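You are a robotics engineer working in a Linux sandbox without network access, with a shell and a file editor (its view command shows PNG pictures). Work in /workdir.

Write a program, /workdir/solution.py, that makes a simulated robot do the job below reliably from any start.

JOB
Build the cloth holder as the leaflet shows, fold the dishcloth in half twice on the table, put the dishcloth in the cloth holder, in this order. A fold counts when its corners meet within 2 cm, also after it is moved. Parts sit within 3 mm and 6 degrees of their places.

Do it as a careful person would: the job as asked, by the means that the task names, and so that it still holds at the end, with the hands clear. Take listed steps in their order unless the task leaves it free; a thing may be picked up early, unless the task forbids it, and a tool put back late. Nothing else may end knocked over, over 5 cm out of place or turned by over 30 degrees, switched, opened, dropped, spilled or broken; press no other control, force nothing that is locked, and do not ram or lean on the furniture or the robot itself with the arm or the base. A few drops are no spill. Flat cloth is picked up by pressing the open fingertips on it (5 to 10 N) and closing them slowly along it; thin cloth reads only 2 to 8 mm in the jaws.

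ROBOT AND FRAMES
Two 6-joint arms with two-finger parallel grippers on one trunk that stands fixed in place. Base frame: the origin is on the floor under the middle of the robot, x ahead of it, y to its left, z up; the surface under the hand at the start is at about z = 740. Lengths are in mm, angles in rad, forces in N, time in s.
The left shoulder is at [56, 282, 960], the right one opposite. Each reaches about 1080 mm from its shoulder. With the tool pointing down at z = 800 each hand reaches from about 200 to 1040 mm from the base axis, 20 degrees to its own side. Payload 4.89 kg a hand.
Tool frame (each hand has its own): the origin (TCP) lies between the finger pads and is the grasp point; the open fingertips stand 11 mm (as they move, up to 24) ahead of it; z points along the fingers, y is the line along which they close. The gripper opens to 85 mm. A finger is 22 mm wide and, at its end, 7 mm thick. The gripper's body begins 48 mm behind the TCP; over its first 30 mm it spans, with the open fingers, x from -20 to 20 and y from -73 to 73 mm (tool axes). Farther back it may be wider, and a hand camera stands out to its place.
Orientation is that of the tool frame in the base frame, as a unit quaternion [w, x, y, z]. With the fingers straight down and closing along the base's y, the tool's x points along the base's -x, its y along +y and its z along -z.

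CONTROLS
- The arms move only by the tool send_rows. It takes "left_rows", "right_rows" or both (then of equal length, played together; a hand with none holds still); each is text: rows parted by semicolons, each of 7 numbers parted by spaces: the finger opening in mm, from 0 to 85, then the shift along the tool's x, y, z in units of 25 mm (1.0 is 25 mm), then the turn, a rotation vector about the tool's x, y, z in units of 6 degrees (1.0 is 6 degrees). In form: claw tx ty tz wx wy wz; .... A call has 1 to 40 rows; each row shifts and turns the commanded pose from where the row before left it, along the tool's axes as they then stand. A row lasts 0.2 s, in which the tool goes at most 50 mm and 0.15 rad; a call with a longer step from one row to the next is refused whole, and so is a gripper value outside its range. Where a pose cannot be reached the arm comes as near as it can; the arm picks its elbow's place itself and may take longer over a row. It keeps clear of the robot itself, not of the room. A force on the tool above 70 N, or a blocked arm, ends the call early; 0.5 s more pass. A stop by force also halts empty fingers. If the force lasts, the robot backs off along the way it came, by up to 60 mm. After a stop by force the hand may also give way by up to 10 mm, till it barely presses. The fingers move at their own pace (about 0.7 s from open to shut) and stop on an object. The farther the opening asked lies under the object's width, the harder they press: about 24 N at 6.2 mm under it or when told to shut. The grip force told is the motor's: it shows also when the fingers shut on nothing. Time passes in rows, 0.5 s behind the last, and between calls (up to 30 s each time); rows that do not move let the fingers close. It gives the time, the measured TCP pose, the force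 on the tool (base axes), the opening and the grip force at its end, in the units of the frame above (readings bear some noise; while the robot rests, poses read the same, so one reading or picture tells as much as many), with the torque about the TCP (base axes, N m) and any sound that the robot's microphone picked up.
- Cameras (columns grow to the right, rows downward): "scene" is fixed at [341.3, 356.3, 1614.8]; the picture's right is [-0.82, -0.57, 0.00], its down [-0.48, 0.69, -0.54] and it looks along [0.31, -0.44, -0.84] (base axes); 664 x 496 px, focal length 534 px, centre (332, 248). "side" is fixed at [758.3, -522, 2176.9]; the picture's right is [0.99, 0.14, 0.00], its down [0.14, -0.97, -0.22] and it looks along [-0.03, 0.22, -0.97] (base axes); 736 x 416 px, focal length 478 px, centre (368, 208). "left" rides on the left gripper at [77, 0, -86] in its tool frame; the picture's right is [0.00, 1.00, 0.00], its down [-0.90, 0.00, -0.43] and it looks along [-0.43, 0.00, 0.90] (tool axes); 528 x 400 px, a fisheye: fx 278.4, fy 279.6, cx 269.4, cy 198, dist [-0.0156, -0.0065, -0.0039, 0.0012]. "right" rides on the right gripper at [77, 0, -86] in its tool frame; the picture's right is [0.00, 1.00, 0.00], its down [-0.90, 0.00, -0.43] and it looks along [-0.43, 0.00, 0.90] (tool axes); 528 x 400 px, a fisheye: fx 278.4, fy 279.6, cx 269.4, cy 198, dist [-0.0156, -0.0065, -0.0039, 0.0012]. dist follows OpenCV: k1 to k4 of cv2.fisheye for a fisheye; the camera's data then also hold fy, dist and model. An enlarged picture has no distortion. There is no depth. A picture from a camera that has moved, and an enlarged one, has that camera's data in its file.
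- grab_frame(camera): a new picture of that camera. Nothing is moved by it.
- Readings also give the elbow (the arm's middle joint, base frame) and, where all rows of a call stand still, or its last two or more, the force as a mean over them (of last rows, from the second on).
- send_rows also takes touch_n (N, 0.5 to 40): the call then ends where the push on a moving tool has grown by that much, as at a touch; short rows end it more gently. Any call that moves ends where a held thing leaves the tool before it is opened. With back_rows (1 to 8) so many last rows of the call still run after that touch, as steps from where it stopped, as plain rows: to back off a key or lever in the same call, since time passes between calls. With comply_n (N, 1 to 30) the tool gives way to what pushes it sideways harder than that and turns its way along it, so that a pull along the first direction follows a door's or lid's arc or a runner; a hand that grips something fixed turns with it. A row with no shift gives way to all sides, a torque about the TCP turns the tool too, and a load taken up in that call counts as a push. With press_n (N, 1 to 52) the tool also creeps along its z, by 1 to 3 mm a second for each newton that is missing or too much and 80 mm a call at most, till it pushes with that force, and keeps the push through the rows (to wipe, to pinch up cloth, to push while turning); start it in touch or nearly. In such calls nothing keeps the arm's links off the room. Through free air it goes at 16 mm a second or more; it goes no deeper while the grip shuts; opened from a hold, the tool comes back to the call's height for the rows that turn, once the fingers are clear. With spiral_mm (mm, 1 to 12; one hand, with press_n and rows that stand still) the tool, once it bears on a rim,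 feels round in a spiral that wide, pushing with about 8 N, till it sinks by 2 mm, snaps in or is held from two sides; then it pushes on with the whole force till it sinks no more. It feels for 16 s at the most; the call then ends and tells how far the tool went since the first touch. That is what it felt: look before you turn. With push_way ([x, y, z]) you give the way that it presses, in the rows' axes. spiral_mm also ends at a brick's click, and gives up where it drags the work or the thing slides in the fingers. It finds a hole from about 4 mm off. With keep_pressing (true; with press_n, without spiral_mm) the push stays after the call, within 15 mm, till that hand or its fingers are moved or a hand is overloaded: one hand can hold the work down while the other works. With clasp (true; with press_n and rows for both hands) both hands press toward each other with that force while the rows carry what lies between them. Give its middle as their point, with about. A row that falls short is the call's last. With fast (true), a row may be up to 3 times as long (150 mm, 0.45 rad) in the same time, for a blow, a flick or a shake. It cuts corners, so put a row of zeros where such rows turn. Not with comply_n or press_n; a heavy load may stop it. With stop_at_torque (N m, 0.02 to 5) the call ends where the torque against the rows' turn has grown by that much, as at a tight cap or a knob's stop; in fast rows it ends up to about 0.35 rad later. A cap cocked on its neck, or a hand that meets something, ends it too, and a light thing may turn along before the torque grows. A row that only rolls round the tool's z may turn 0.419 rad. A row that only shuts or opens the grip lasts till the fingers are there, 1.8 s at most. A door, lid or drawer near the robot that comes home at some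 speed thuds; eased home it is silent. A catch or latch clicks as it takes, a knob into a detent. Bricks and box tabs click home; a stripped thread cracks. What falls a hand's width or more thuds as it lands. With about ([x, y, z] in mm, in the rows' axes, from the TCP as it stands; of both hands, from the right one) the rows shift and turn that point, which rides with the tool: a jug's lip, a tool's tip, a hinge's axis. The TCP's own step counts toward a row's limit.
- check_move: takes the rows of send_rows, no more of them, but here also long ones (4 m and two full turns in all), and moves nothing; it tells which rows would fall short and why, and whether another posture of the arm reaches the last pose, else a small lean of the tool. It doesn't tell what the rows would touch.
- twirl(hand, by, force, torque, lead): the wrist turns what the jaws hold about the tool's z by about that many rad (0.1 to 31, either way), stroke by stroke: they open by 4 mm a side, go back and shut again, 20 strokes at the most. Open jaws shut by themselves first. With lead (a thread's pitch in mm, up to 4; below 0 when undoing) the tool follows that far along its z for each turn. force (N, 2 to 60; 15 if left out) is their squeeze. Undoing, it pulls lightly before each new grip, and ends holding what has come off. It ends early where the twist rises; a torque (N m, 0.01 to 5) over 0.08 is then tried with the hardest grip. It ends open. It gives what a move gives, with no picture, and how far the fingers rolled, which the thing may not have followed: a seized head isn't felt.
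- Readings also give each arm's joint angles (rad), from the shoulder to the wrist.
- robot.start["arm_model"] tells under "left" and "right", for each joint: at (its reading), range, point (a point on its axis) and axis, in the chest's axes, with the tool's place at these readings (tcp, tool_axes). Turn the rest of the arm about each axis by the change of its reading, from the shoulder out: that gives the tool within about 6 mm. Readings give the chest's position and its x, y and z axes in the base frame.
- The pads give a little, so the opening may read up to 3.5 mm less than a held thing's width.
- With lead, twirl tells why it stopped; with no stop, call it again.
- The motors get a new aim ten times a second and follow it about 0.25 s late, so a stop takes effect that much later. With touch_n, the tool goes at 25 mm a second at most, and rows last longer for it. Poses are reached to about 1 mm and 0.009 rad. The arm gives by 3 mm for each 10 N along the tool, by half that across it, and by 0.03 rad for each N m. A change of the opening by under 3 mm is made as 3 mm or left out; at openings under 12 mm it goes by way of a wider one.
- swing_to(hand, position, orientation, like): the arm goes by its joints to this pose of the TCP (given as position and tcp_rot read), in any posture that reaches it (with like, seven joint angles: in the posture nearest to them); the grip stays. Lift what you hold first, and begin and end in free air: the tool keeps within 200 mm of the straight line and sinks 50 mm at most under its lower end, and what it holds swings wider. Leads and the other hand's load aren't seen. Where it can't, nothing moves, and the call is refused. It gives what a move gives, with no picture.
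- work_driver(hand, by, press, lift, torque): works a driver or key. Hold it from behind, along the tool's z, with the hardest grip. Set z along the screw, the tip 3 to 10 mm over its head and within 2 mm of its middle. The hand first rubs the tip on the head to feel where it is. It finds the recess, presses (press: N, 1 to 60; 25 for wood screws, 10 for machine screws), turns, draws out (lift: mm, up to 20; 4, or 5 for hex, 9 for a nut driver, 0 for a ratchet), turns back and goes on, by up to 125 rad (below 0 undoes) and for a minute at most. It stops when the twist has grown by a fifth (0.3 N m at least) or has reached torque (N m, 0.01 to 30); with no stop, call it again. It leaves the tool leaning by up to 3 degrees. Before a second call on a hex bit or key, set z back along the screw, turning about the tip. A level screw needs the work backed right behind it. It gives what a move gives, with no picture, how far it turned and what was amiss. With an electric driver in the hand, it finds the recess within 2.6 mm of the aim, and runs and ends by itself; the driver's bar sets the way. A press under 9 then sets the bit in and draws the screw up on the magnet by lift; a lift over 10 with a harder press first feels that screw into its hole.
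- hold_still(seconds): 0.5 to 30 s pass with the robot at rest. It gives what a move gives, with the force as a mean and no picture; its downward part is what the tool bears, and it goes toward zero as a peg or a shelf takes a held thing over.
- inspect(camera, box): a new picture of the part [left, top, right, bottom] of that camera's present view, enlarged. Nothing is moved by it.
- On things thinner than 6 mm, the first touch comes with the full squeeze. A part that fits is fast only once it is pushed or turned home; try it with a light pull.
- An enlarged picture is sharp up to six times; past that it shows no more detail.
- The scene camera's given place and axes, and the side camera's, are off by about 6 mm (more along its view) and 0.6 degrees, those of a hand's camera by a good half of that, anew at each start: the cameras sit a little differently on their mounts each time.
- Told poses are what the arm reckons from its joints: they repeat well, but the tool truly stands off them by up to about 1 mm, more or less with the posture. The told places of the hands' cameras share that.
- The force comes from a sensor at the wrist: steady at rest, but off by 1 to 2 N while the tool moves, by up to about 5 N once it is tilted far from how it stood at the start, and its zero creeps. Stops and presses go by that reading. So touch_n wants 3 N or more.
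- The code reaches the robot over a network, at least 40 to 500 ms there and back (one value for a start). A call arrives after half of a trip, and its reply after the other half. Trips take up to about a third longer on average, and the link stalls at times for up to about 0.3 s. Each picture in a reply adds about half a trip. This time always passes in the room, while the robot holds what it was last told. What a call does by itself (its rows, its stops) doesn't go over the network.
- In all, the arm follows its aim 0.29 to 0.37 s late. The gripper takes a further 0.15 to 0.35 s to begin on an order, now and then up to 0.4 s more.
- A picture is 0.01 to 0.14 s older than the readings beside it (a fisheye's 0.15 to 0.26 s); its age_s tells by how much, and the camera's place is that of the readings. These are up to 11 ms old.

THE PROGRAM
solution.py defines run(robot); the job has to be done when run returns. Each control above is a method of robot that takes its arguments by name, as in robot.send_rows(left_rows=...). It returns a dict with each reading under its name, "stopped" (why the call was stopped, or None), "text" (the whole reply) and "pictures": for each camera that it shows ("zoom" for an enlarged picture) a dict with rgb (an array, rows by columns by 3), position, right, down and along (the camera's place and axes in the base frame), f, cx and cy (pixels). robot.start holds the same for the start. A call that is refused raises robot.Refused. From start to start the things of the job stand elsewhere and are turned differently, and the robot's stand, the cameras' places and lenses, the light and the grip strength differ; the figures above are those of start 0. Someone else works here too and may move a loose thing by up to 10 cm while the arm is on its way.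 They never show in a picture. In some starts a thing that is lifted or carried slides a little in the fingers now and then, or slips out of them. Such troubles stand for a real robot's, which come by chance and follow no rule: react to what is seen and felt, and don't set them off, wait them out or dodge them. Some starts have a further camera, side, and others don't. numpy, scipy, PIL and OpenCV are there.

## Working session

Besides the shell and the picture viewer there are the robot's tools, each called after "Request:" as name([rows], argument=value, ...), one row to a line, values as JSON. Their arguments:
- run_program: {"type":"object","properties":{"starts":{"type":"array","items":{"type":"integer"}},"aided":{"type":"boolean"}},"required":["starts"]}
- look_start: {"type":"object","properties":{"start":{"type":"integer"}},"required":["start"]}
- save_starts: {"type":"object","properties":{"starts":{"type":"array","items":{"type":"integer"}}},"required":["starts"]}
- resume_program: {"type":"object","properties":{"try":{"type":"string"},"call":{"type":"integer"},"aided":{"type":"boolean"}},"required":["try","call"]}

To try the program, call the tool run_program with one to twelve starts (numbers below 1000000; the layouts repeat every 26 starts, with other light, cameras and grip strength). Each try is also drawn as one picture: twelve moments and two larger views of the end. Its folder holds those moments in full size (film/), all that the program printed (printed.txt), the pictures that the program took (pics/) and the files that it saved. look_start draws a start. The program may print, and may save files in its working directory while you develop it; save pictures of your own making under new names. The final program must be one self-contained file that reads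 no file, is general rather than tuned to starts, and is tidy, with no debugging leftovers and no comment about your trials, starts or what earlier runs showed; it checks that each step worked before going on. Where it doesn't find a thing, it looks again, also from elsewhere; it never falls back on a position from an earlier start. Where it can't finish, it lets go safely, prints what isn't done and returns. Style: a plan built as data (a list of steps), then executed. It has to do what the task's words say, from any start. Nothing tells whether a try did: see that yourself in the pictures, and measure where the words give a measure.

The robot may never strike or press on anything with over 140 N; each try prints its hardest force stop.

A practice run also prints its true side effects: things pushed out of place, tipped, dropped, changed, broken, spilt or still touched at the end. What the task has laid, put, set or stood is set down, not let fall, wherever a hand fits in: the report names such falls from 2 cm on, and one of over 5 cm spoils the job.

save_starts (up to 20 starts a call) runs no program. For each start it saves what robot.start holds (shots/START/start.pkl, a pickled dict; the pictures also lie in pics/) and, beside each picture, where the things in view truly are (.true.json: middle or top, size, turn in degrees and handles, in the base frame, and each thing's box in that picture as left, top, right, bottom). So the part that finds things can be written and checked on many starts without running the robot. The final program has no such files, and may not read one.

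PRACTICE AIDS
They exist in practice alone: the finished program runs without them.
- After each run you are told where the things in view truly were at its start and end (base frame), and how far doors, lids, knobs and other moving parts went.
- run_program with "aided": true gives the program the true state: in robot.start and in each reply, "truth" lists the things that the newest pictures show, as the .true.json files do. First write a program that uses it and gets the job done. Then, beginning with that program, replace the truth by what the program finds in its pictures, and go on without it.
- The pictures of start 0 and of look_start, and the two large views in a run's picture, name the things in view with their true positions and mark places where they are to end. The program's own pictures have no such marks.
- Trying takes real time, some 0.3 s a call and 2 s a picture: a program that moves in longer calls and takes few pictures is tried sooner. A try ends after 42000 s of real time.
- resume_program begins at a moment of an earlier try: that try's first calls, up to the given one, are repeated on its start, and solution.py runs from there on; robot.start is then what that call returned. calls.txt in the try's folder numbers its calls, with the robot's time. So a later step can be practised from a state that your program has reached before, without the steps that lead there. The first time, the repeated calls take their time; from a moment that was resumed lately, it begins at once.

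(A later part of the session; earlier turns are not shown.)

```bash
cd /workdir && cat dev/src/c_bench.py dev/src/d_build.py
```

```text
# ---------------------------------------------------------------- what is known of the table

class Bench:
    """The robot together with what it has last seen of the things on the table."""

    def __init__(self, robot):
        self.arms = Arms(robot)
        self.edge = None        # x of the table's front edge
        self.cloth = None       # the cloth's top layer
        self.folds = 0
        self.board = None       # the middle of the board that the parts come on
        self.base = None
        self.home = None        # where the base is to stand
        self.posts = []         # loose standing posts
        self.rails = []         # loose rails
        self.filled = set()     # the sockets that have got their posts
        self.railed = set()     # the sides that have got their rails
        self.lost = None        # where a part was last in a hand

    def nearer_hand(self, point):
        return min(HANDS, key=lambda hand: flat_distance(self.arms.shoulder[hand], point))

    def reaches(self, hand, point):
        return self.arms.slack(hand, at_height(point, TABLE + 130), pointing_down()) > 0

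    def socket(self, corner):
        return self.base.at(SOCKET * corner[0], SOCKET * corner[1])

    def search(self, finder, first_places, distance, name):
        """Looks at the likeliest places and then all over the work area until the finder finds something."""
        sweep = [at_height((self.edge + x, self.cloth.middle[1] + y), TABLE)
                 for x in (130, 300) for y in (-250, 0, 250, -500, 500)]
        for place in [place for place in first_places if place is not None] + sweep:
            place = at_height(place, BOARD)
            view = self.arms.look(self.nearer_hand(place), place, 0.48 * distance, distance)
            found = finder(view, place)
            if found:
                return found
        raise Trouble('no %s was found' % name)


def survey(bench):
    """Finds the cloth, the table's edge, the holder's base and the board from high above."""
    arms = bench.arms
    guesses = [spot_cloth(arms.first_view.values())] + [np.array([x, 0, CLOTH_TOP]) for x in (650, 850, 500)]
    while guesses:
        middle = guesses.pop(0)
        if middle is None:
            continue
        arms.follow({hand: arms.way_over(hand, *arms.viewpoint(hand, middle + (0, aside, 0), 560), TABLE + 320)
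                     for hand, aside in zip(HANDS, (170, -280))})
        pictures = {hand: arms.snap(hand).lens for hand in HANDS}
        seen_at = spot_cloth([View(pictures[hand], arms.mount[hand]) for hand in HANDS])
        if seen_at is not None and flat_distance(seen_at, middle) < 30:
            break
        guesses.insert(0, seen_at)
    else:
        raise Trouble('the dishcloth was not found')
    arms.white = {hand: table_white(View(pictures[hand], arms.mount[hand])) for hand in HANDS}
    views = [View(pictures[hand], arms.mount[hand], arms.white[hand]) for hand in HANDS]
    bench.cloth = find_cloth(views[:1], seen_at, 260)
    bench.edge = find_table_edge(views, seen_at)
    if bench.cloth is None or bench.edge is None:
        raise Trouble('the outline of the dishcloth or the edge of the table was not seen')
    bench.board, bench.home = spot_board(views, bench.edge), base_goal(bench)
    bench.base = find_base(views[:1], seen_at + (0, 250, 0), (350, 400)) or find_base(views, seen_at, (350, 800))
    if bench.base is None:
        bench.base = bench.search(lambda view, place: find_base([view], place, 350), [], 500, 'base')


def locate_base(bench):
    """Looks at the base from above, searches for it if it is gone, and returns the view."""
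    for _ in range(3):
        expected = bench.base.position
        view = bench.arms.look('left', expected, 190, 380)
        bench.base = (find_base([view], expected, 280) or
                      bench.search(lambda view, place: find_base([view], place, 350), [expected], 500, 'base'))
        if flat_distance(bench.base.position, expected) < 45:
            return view
    raise Trouble('the base does not stay in view')


def calibrate(bench, hand):
    """Works out how a hand's camera really sits, from three views of the base."""
    if hand == 'left':
        locate_base(bench)
    base = base_part(bench.base.position, bench.base.yaw)
    views = [bench.arms.look(hand, base.position, 170, distance, yaw, slant)
             for distance, yaw, slant in ((260, -1.3, 0.15), (360, 0, 0), (260, 1.3, 0.15))]
    fit([base], views, (8, 5, 3, 2), bench.arms.mount[hand])
    if base.support < 0.45:
        bench.arms.mount[hand][:] = 0
        make_room(bench)
        raise Trouble('the views of the base do not agree')


# ---------------------------------------------------------------- making room

CORNERS = ((1, 1), (-1, 1), (1, -1), (-1, -1))      # along the base's axes: back or front, left or right
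RELAY = (-1, -1)            # the socket that both hands reach
FOLDING_ROOM = 50.0         # between the cloth and the holder


def base_goal(bench):
    """Where the base is square to the table, clear of the cloth and within reach of both hands."""
    cloth_side = np.percentile(bench.cloth.outline[:, 1], 90) + HEM
    return base_part((bench.edge + BASE_HALF + 35, cloth_side + FOLDING_ROOM + BASE_HALF), 0)


def base_gap(bench, points):
    """How far points are from the base; below zero where they lie over it."""
    return np.abs(((points - bench.base.position) @ bench.base.axes)[:, :2]).max(axis=1) - BASE_HALF


def pin_cloth(bench):
    """Holds the cloth down with the right hand beside the place where it touches the base, if it does."""
    arms, cloth = bench.arms, bench.cloth
    touching = cloth.outline[base_gap(bench, cloth.outline) < HEM + 12]
    if arms.pinning or not len(touching):
        return
    spots = np.linspace(touching.mean(axis=0), 2 * cloth.middle - touching.mean(axis=0), 60)
    spot = spots[np.argmax(np.minimum(base_gap(bench, spots), 62))]
    arms.travel('right', at_height(spot, TABLE + 45), pointing_down(np.pi / 2), claw=85)
    arms.lower('right', at_height(spot, TABLE + 5))
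    if arms.position('right')[2] > FLOOR + tip_ahead(85) - 3:
        raise Trouble('something lies where the dishcloth is to be held')
    arms.grip(['right'], [85] * 4, press_n=25, keep_pressing=True)
    arms.pinning = 'right'


def unpin_cloth(bench):
    if bench.arms.pinning:
        bench.arms.pinning = None
        bench.arms.grip(['right'], [80, 85])
        locate_cloth(bench)


def drag_base(bench, corner, goal):
    """Takes the base by a socket and slides it toward a pose."""
    arms, yaw = bench.arms, wrap(bench.base.yaw, np.pi / 2)
    swing = np.clip(wrap(goal.yaw - bench.base.yaw), -0.8, 0.8)
    start = bench.socket(corner) + 26.5 * UP
    end = goal.at(SOCKET * corner[0], SOCKET * corner[1], 26.5)
    arms.travel('left', start + 65 * UP, pointing_down(yaw), claw=52)
    if arms.lower('left', start, step=5):
        raise Trouble('something is in the way at the socket')
    arms.grip(['left'], [35, 0])
    if abs(arms.width('left') - 22) < 4 and arms.play(arms.tracks({'left': [(end, pointing_down(yaw + swing))]}, 8)):
        bench.base = goal
    arms.grip(['left'], [52])


def slide_base(bench, goal):
    for _ in range(8):
        locate_base(bench)
        shifts = {corner: flat_distance(goal.at(SOCKET * corner[0], SOCKET * corner[1]), bench.socket(corner))
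                  for corner in CORNERS}
        if max(shifts.values()) < 14:
            return unpin_cloth(bench)
        pin_cloth(bench)
        free = [corner for corner in CORNERS if bench.reaches('left', bench.socket(corner))
                and not (bench.arms.pinning and bench.socket(corner)[1] < bench.base.position[1] + 20)]
        if not free:
            raise Trouble('no socket is free to take the base by')
        drag_base(bench, max(free, key=shifts.get), goal)
    raise Trouble('the base does not come to its place')


def make_room(bench):
    """Slides the base to its place; if the cloth hangs on to it, the base is pulled farther aside first."""
    slide_base(bench, bench.home)
    if base_gap(bench, bench.cloth.outline).min() < HEM + 8:
        slide_base(bench, base_part(bench.home.at(0, 30), 0))
        raise Trouble('the dishcloth hung on to the base')


def locate_cloth(bench):
    """Looks at the cloth's top layer from above."""
    middle, level, distance = bench.cloth.middle, CLOTH_LEVELS[bench.folds], (440, 420, 300)[bench.folds]
    for extra in (0, 100, 100, 100):
        view = bench.arms.look('right', at_height(middle, level), 0.48 * (distance + extra), distance + extra)
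        sheet = find_cloth([view], at_height(middle, level), 280)
        if sheet:
            bench.cloth = sheet
            return view
        middle, = bench.search(lambda view, place: [spot for spot in [spot_cloth([view])] if spot is not None],
                               [middle], 560, 'dishcloth')
    raise Trouble('the outline of the dishcloth was not seen')


# ---------------------------------------------------------------- the posts

POST_GRIP = 44.0            # height of the TCP over the foot of a post that it holds


def holds_part(arms, hand):
    return arms.claw[hand] == 0 and abs(arms.width(hand) - BAR) < 2.5


def check_post(bench, hand, foot):
    """Hovers over a place and returns the post that stands there, if one does."""
    bench.arms.travel(hand, foot + (12, 0, 125), pointing_down(), foot[2] + 125, claw=40)
    view = bench.arms.snap(hand, foot + 40 * UP, 45)
    posts = find_standing_posts([view], foot, 12)
    if not posts:
        return None
    level = min((TABLE, BOARD, FLOOR), key=lambda z: abs(z - foot[2]))
    post = post_part(at_height(posts[0].position, level))
    fit([post], [view], (2.5, 1.5, 1.2))
    return post if post.support > 0.45 else None


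def spare_post(bench):
    """A loose standing post; one that has fallen over is stood up first."""
    def finder(view, place):
        standing = [post for post in find_standing_posts([view], place, 170)
                    if all(flat_distance(post.position, bench.socket(corner)) > 15 for corner in bench.filled)]
        return standing or find_lying_posts([view], place, 190)

    if not bench.posts:
        found = bench.search(finder, [bench.lost, bench.board], 380, 'loose post')
        bench.posts = found if found[0].edges is post_edges else [stand_up(bench, found[0])]
    return min(bench.posts, key=lambda post: flat_distance(post.position, bench.socket(RELAY)))


def stand_up(bench, post):
    raise Trouble('a post lies on its side')


def sight_socket(bench, hand, corner, height):
    """Carries a post to just behind a socket and corrects the base's pose from there."""
    arms = bench.arms
    for _ in range(2):
        arms.travel(hand, at_height(bench.socket(corner) + (12, 0, 0), TABLE + 95), pointing_down(), height, step=35)
        base = Part(base_edges, bench.base.position, bench.base.axes, (3, 3, 0, 0, 0, 0.002))
        fit([base], [arms.snap(hand, bench.socket(corner) - (10, 0, 0), 70)], (4, 2, 1.2))
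        if base.support > 0.4:
            bench.base = base
            return
        locate_base(bench)
        height = TRAVEL
    raise Trouble('the socket was not seen')


def seat_post(bench, hand, seat, axes):
    """Lowers a held post until the TCP is at the seat, feeling round for the socket if it meets the rim."""
    arms = bench.arms
    arms.move(hand, seat + (SOCKET_DEPTH + 8) * UP, axes, step=15)
    arms.lower(hand, seat - 4 * UP, axes)
    for radius in (4, 8):
        if arms.position(hand)[2] > seat[2] + 2:
            arms.grip([hand], [0] * 3, press_n=12, spiral_mm=radius, push_way=list(-axes[2]))
    if arms.position(hand)[2] > seat[2] + 5 or not holds_part(arms, hand):
        raise Trouble('the post did not go into its socket')


def move_post(bench, hand, post, corner):
    arms = bench.arms
    bench.posts.remove(post)
    bench.lost = post.position
    post = check_post(bench, hand, post.position)
    if post is None:
        raise Trouble('the post is no longer where it was seen')
    grasp = post.at(0, 0, POST_GRIP)
    arms.move(hand, grasp + 52 * UP, pointing_down())
    if arms.lower(hand, grasp, step=5):
        raise Trouble('something is in the way at the post')
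    arms.grip([hand], [20, 0])
    if not holds_part(arms, hand):
        raise Trouble('the post was not gripped')
    hold = (arms.position(hand) - post.position) * (1, 0, 1)
    way = np.linspace(post.position, bench.socket(corner), 100)
    others = [other.position for other in bench.posts] + [bench.socket(filled) for filled in bench.filled]
    clear = all(flat_distance(way.T, other).min() > 38 for other in others)
    sight_socket(bench, hand, corner, TABLE + 95 if clear else TRAVEL)
    seat_post(bench, hand, bench.socket(corner) + hold, pointing_down())
    arms.grip([hand], [40])
    bench.lost = bench.socket(corner)


def fit_post(bench, corner):
    """Brings a post into a socket, by way of the relay socket if no hand reaches both."""
    for _ in range(2):
        post = spare_post(bench)
        if flat_distance(post.position, bench.socket(corner)) < 6:
            bench.posts.remove(post)
            hands = ['left']
            break
        takers = [hand for hand in HANDS if bench.reaches(hand, post.position)]
        hands = [hand for hand in takers if bench.reaches(hand, bench.socket(corner))]
        if hands:
            move_post(bench, hands[0], post, corner)
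            break
        if not takers:
            raise Trouble('the post is out of reach')
        move_post(bench, takers[0], post, RELAY)
        bench.posts.append(post_part(bench.socket(RELAY)))
    post = check_post(bench, hands[0], bench.socket(corner)) if hands else None
    if post is None or flat_distance(post.position, bench.socket(corner)) > 8:
        raise Trouble('no post stands in the socket')
    bench.filled.add(corner)
    bench.lost = None


# ---------------------------------------------------------------- the rails

RAIL_GRIP = 13.0            # height of the TCP over the top of a rail that it holds
RAIL_OFFSET = 20.0          # from a rail's middle to the grip that puts one eye under the camera


def aligned(rail, yaw):
    """The rail, told from the end that makes its x point most nearly along a bearing."""
    return rail_part(rail.position, rail.axes * (1 if np.cos(rail.yaw - yaw) > 0 else (-1, -1, 1)))


def loose_rails(bench, view, place):
    rails = find_rails([view], at_height(place, TABLE + 20), 260)
    for rail in rails:
        fit([rail], [view], (7, 4, 2.5))
    mounted = [rail_seat(bench, side).position for side in bench.railed]
    return [rail for rail in rails if rail.support > 0.3 and rail.position[2] < TABLE + 50
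            and all(np.linalg.norm(np.cross(unit(rail.position - view.eye), seat - view.eye)) > 25
                    for seat in mounted)]


def spare_rail(bench):
    if not bench.rails:
        bench.rails = bench.search(lambda view, place: loose_rails(bench, view, place),
                                   [bench.lost, bench.board], 500, 'loose rail')
    return max(bench.rails, key=lambda rail: rail.position[1])


def rail_seat(bench, side):
    """The pose of the rail on a side of the holder: left (0, 1), right (0, -1) or back (1, 0)."""
    top = bench.base.at(SOCKET * side[0], SOCKET * side[1], POST_THICK + BAR * (1 + side[0]))
    return rail_part(top, turn((bench.base.yaw - side[0] * np.pi / 2) * UP))


def free_grip(view, rail):
    """Where along a rail the fingers find room on both sides."""
    top = Map([view], rail.position, 130, 1)
    along, across, _ = np.moveaxis((top.points - rail.position) @ rail.axes, -1, 0)
    blocked = (top.rail | top.cloth * (top.cloth[abs(across) < 30].mean() < 0.5)) & (abs(abs(across) - 20) < 7)
    return min(np.arange(-70, 71, 10) , key=lambda x: blocked[abs(along - x) < 17].sum() + abs(x + RAIL_OFFSET))


def pick_rail(bench, hand, rail, yaw):
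    """Grips a rail with the hand turned as nearly to a yaw as it lies; returns its pose in the tool's frame."""
    arms = bench.arms
    bench.rails.remove(rail)
    bench.lost = expected = rail.position
    view = arms.look(hand, expected, 140, 320, aligned(rail, yaw).yaw)
    rail = min(loose_rails(bench, view, expected), key=lambda rail: flat_distance(rail.position, expected),
               default=None)
    if rail is None or flat_distance(rail.position, expected) > 25:
        raise Trouble('the rail is no longer where it was seen')
    rail = aligned(rail, yaw)
    along, axes = free_grip(view, rail), pointing_down(rail.yaw)
    arms.travel(hand, rail.at(along) + 50 * UP, axes, claw=32)
    rail.play = np.array([3, 3, 1, 0, 0.003, 0.02])
    fit([rail], [arms.snap(hand, rail.at(along - 50), 70)], (3, 2))
    if rail.support < 0.3:
        raise Trouble('the rail was moved')
    grasp = at_height(rail.at(along), max(rail.at(along)[2], TABLE + BAR) + RAIL_GRIP)
    if arms.lower(hand, grasp, pointing_down(rail.yaw), step=5):
        if arms.position(hand)[2] > grasp[2] + 7:
            raise Trouble('something is in the way at the rail')
        arms.move(hand, arms.position(hand) + 2 * UP, claw=17)
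        arms.lower(hand, grasp)
    arms.grip([hand], [17, 0])
    if not holds_part(arms, hand):
        raise Trouble('the rail was not gripped')
    position, axes = arms.pose(hand)
    return rail_part((rail.position - position) @ axes, axes.T @ rail.axes)


def sight_held_rail(arms, hand, held):
    """Measures anew how a rail lies in the hand."""
    position, axes = arms.pose(hand)
    pitch = np.arcsin(held.axes[2, 0])
    rail = Part(rail_edges, position + axes @ (held.position * (1, 0, 1)),
                axes @ pointing_down() @ turn((0, pitch, 0)), (20, 1, 3, 0, 0.03, 0.005))
    fit([rail], [arms.snap(hand, position + axes @ (62, 0, RAIL_GRIP), 55)], (7, 3, 1.5, 1))
    return rail_part((rail.position - position) @ axes, axes.T @ rail.axes) if rail.support > 0.5 else None


def lay_rail_on_cloth(bench, hand, held):
    """Puts a held rail down where both hands reach it."""
    arms = bench.arms
    yaw = np.pi / 2 * np.round(bearing(-arms.pose(hand)[1][:, 0]) / (np.pi / 2))
    middle = bench.cloth.middle + ((-20, 70, 0) if abs(np.sin(yaw)) < 0.5 else (-70, 20, 0))
    axes = pointing_down(yaw)
    spot = at_height(middle - axes @ held.position, CLOTH_TOP + BAR + RAIL_GRIP)
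    arms.travel(hand, spot + 22 * UP, axes, TABLE + 75, step=35)
    arms.lower(hand, spot - 3 * UP)
    arms.grip([hand], [32])
    bench.rails.append(rail_part(at_height(middle, CLOTH_TOP + BAR), turn(yaw * UP)))


def seat_rail(bench, side, held):
    """Lowers the rail in the left hand over its two posts; tells whether it went home."""
    arms = bench.arms
    for _ in range(2):
        arms.travel('left', at_height(arms.position('left'), TABLE + 125), arms.pose('left')[1], 0, step=35)
        locate_base(bench)
        seat = rail_seat(bench, side)
        arms.travel('left', at_height(seat.at(-RAIL_OFFSET), TABLE + 130), pointing_down(seat.yaw), 0, step=35)
        held = sight_held_rail(arms, 'left', held)
        if held is None:
            return False
        axes = seat.axes @ held.axes.T
        home = seat.position - axes @ held.position
        over = home + (FLOOR + POST_LENGTH + BAR + 6 - seat.position[2]) * UP
        arms.move('left', over, axes, step=10)
        touched = arms.lower('left', home - 4 * UP, axes)
        if arms.position('left')[2] > home[2] + 2:
            arms.grip(['left'], [0] * 3, press_n=12, spiral_mm=3)
        if touched and arms.position('left')[2] < home[2] + 2.5 and holds_part(arms, 'left'):
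            return True
        arms.move('left', at_height(arms.position('left'), over[2]), step=5)
    return False


def fit_rail(bench, side):
    """Brings a rail onto a side of the holder, by way of the cloth if the left hand cannot take it well."""
    arms = bench.arms
    for _ in range(3):
        rail = spare_rail(bench)
        hand = 'left' if bench.reaches('left', rail.position) else 'right'
        held = pick_rail(bench, hand, rail, -0.6 if hand == 'left' else 0.2)
        if hand == 'left' and abs(held.position[0] + RAIL_OFFSET) < 12 and seat_rail(bench, side, held):
            break
        lay_rail_on_cloth(bench, hand, held)
    else:
        raise Trouble('the rail does not go onto its posts')
    arms.grip(['left'], [32])
    bench.lost = arms.position('left')
    view = locate_base(bench)
    rail = rail_seat(bench, side)
    fit([rail], [view])
    if rail.support < 0.3 or np.linalg.norm(rail.position - rail_seat(bench, side).position) > 6:
        raise Trouble('the rail is not seen on its posts')
    bench.railed.add(side)
    bench.lost = None
```

```bash
cd /workdir && cat dev/src/e_cloth.py dev/src/z_plan.py; ls dev; ls runs | tail -30
```

```text
# ---------------------------------------------------------------- the dishcloth

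CLOTH_LEVELS = (CLOTH_TOP, TABLE + 14, TABLE + 25)      # of the top layer, by the number of folds
OVERHANG = 22.0             # how far the folded cloth stands over the table's edge to be taken


def by_tips(tips, axes, opening=0):
    """The pose of the TCP that puts the fingertips at a place."""
    return tips - tip_ahead(opening) * axes[:, 2], axes


def holds_cloth(arms, hand):
    return arms.claw[hand] == 0 and arms.width(hand) > 2.6


def slide_cloth(bench, margin):
    """Drags the cloth until it lies square beside the holder, its near side a margin inside the table's edge."""
    arms = bench.arms
    for _ in range(5):
        locate_cloth(bench)
        cloth = bench.cloth
        near = cloth.corners[:2].mean(axis=0)
        leftmost = bench.base.position[1] - BASE_HALF - FOLDING_ROOM - cloth.width / 2
        goal = np.array([bench.edge + margin, np.clip(near[1], leftmost - 10 - 30 * bench.folds, leftmost), near[2]])
        if abs(goal[0] - near[0]) < 6 and abs(goal[1] - near[1]) < 12 and abs(cloth.yaw) < 0.07:
            return
        inset = 70 if bench.folds else 45
        arms.travel('right', near + inset * heading(cloth.yaw) + 45 * UP, pointing_down(cloth.yaw), claw=70)
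        if not arms.lower('right', at_height(arms.position('right'), TABLE + 10)):
            raise Trouble('the fingers did not come down on the dishcloth')
        arms.grip(['right'], [70] * 3, press_n=4)
        end = at_height(goal + (inset, 0, 0), arms.position('right')[2])
        arms.play(arms.tracks({'right': [(end, pointing_down())]}, 8), press_n=4)
        cloth.middle += goal - near
    raise Trouble('the dishcloth does not come to its place')


def pinch(bench, spots, yaw, opening):
    """Presses open fingertips on the cloth and closes them along it; a hand leans where it could not reach."""
    arms, ways = bench.arms, {}
    for hand, spot in spots.items():
        leans = sorted(np.arange(-0.5, 0.51, 0.05), key=abs)
        poses = [by_tips(at_height(spot, TABLE + 30), pointing_down(yaw, lean, yaw), opening) for lean in leans]
        ways[hand] = arms.way_over(hand, *max(poses, key=lambda pose: min(arms.slack(hand, *pose), -18)))
    arms.follow(ways, claw=opening)
    for hand in spots:
        arms.lower(hand, arms.position(hand) - 35 * UP)
    arms.grip(spots, [opening] * 2 + list(np.linspace(opening, 0, 8)) + [0] * 2, press_n=7 + bench.folds)
    if not all(holds_cloth(arms, hand) for hand in spots):
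        raise Trouble('the dishcloth was not pinched')


def lay_over(bench, ends, yaw, outward):
    """Swings pinched cloth over to where the fingertips are to end and draws the open fingers out from it."""
    arms, arcs = bench.arms, {}
    for hand, end in ends.items():
        position, axes = arms.pose(hand)
        start = position + tip_ahead(0) * axes[:, 2]
        twist = Rotation.from_matrix(axes.T @ pointing_down(yaw, 0.6, outward)).as_rotvec()
        arcs[hand] = [by_tips(start + (end - start) * (1 - np.cos(a)) / 2 + 85 * np.sin(a) * UP,
                              axes @ turn(twist * a / np.pi)) for a in np.linspace(0, np.pi, 11)[1:]]
    if not arms.play(arms.tracks(arcs, 15)) or not all(holds_cloth(arms, hand) for hand in ends):
        reached = np.argmin([np.linalg.norm(arms.position('right') - position) for position, _ in arcs['right']])
        arms.follow({hand: way[reached::-1] for hand, way in arcs.items()}, step=15)
        raise Trouble('the dishcloth slipped from the fingers')
    opening = 30 + 5 * bench.folds
    arms.grip(ends, [opening - 15, opening, opening])
    arms.follow({hand: [by_tips(end - back * heading(outward) + up * UP, pointing_down(yaw, 0.35, outward))
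                        for back, up in ((55, 12), (58, 60))] for hand, end in ends.items()}, step=10)


def first_fold(bench):
    """Folds the far half of the cloth onto the near half, a corner in each hand."""
    slide_cloth(bench, 0)
    near_left, near_right, far_right, far_left = bench.cloth.corners
    yaw = bench.cloth.yaw
    frame = turn(yaw * UP)
    pinch(bench, {'left': far_left + frame @ (-18, -24, 0), 'right': far_right + frame @ (-18, 24, 0)},
          yaw + np.pi / 2, 46)
    lay_over(bench, {'left': near_left + frame @ (51, -30, 17), 'right': near_right + frame @ (68, 18, 17)},
             yaw + np.pi / 2, yaw)
    bench.cloth.middle -= frame @ (60, 0, 0)
    bench.folds = 1
    locate_cloth(bench)


def second_fold(bench):
    """Folds the left half of the cloth onto the right half."""
    near_left, near_right, far_right, far_left = bench.cloth.corners
    yaw = bench.cloth.yaw
    frame = turn(yaw * UP)
    pinch(bench, {'right': near_left + frame @ (72, -17, 0)}, yaw, 50)
    lay_over(bench, {'right': near_right + frame @ (68, 73, 16)}, yaw, yaw + np.pi / 2)
    bench.cloth.middle -= frame @ (0, 55, 0)
    bench.folds = 2
    locate_cloth(bench)


LAYING_WAY = ((72, 190), (72, 118), (45, 100), (-10, 65), (-47, 28), (-50, 15))     # fingertips: depth, height


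def stow_cloth(bench):
    """Takes the folded cloth by its faces at the table's edge and lays it into the holder."""
    arms = bench.arms
    slide_cloth(bench, -OVERHANG)
    locate_base(bench)
    corner = bench.cloth.corners[1]
    grasp, axes = by_tips(np.array([bench.edge + 11, corner[1] + 54, TABLE + 10]), pointing_down(-np.pi / 2, np.pi / 4))
    arms.travel('left', grasp + (-25, 0, 10), axes, claw=70, step=25)
    arms.move('left', grasp, step=15)
    arms.grip(['left'], [35, 0])
    if not holds_cloth(arms, 'left'):
        raise Trouble('the folded dishcloth was not gripped')
    way = [by_tips(bench.base.at(depth, -20, height), bench.base.axes @ axes) for depth, height in LAYING_WAY]
    arms.follow({'left': [(grasp + (20, 0, 70), axes), (grasp + (90, 0, 215), axes), way[0]]}, step=25)
    arms.follow({'left': way[1:]}, step=15)
    position, axes = arms.pose('left')
    upper = axes[:, 1] * np.sign(axes[2, 1])
    arms.play({'left': [(position + upper * (opening - 10) / 2, axes, opening) for opening in (20, 30, 40, 50, 50)]})
    arms.move('left', arms.position('left') + bench.base.axes @ (-50, 0, 32), step=6)
    locate_base(bench)


# ---------------------------------------------------------------- the plan

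PLAN = [
    ('find the things', survey),
    ('slide the base clear of the dishcloth', make_room),
    ('calibrate the left camera', calibrate, 'left'),
    ('calibrate the right camera', calibrate, 'right'),
    ('set the back left post', fit_post, (1, 1)),
    ('set the front left post', fit_post, (-1, 1)),
    ('set the back right post', fit_post, (1, -1)),
    ('set the front right post', fit_post, (-1, -1)),
    ('put on the left rail', fit_rail, (0, 1)),
    ('put on the right rail', fit_rail, (0, -1)),
    ('put on the back rail', fit_rail, (1, 0)),
    ('fold the dishcloth in half', first_fold),
    ('fold it in half again', second_fold),
    ('lay it into the holder', stow_cloth),
]
ATTEMPTS = 4


def let_go(bench):
    """Sets down whatever a hand still holds, opens it and lifts it clear."""
    arms = bench.arms
    bench.posts, bench.rails = [], []
    for hand in HANDS:
        if arms.claw[hand] == 0:
            bench.lost = arms.position(hand)
            if arms.width(hand) > 1.5:
                arms.lower(hand, at_height(arms.position(hand), TABLE + 25), step=5)
            arms.grip([hand], [40])
        if arms.position(hand)[2] < TRAVEL:
            arms.move(hand, at_height(arms.position(hand), TRAVEL), step=20)
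    unpin_cloth(bench)


def carry_out(bench, name, action, *arguments):
    for _ in range(ATTEMPTS):
        try:
            action(bench, *arguments)
            return True
        except (Trouble, bench.arms.robot.Refused) as trouble:
            print('%s: %s' % (name, trouble))
        try:
            let_go(bench)
        except (Trouble, bench.arms.robot.Refused) as trouble:
            print('letting go: %s' % trouble)
    return False


def run(robot):
    bench = Bench(robot)
    for index, step in enumerate(PLAN):
        if not carry_out(bench, *step):
            print('Not done: ' + '; '.join(name for name, *_ in PLAN[index:]))
            return
cal.pkl
cl.py
colstat.py
e1.py
e10.py
e11.py
e12.py
e13.py
e14.py
e15.py
e16.py
e2.py
e3.py
e4.py
e5.py
e6.py
e7.py
e8.py
e9.py
ed.py
fast.py
geo.py
hk.py
hook.py
lg.py
mk.sh
nobuild.py
res.py
sheet.py
shim.py
show.py
sm.py
src
t1.py
t2.py
t3.py
t4.py
tap.py
tile.py
truths.py
v.py
xlib.py
017_start33
017_start35
017_start40
017_start43
017_start44
017_start45
017_start49
018_start26
018_start45
019_start2
019_start26
019_start40
019_start43
020_start16
020_start2
021_start2
021_start40
021_start43
021_start47
022_start47
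023_start40
023_start44
024_start2
024_start29
024_start40
024_start43
024_start44
024_start48
025_start14
025_start40
```

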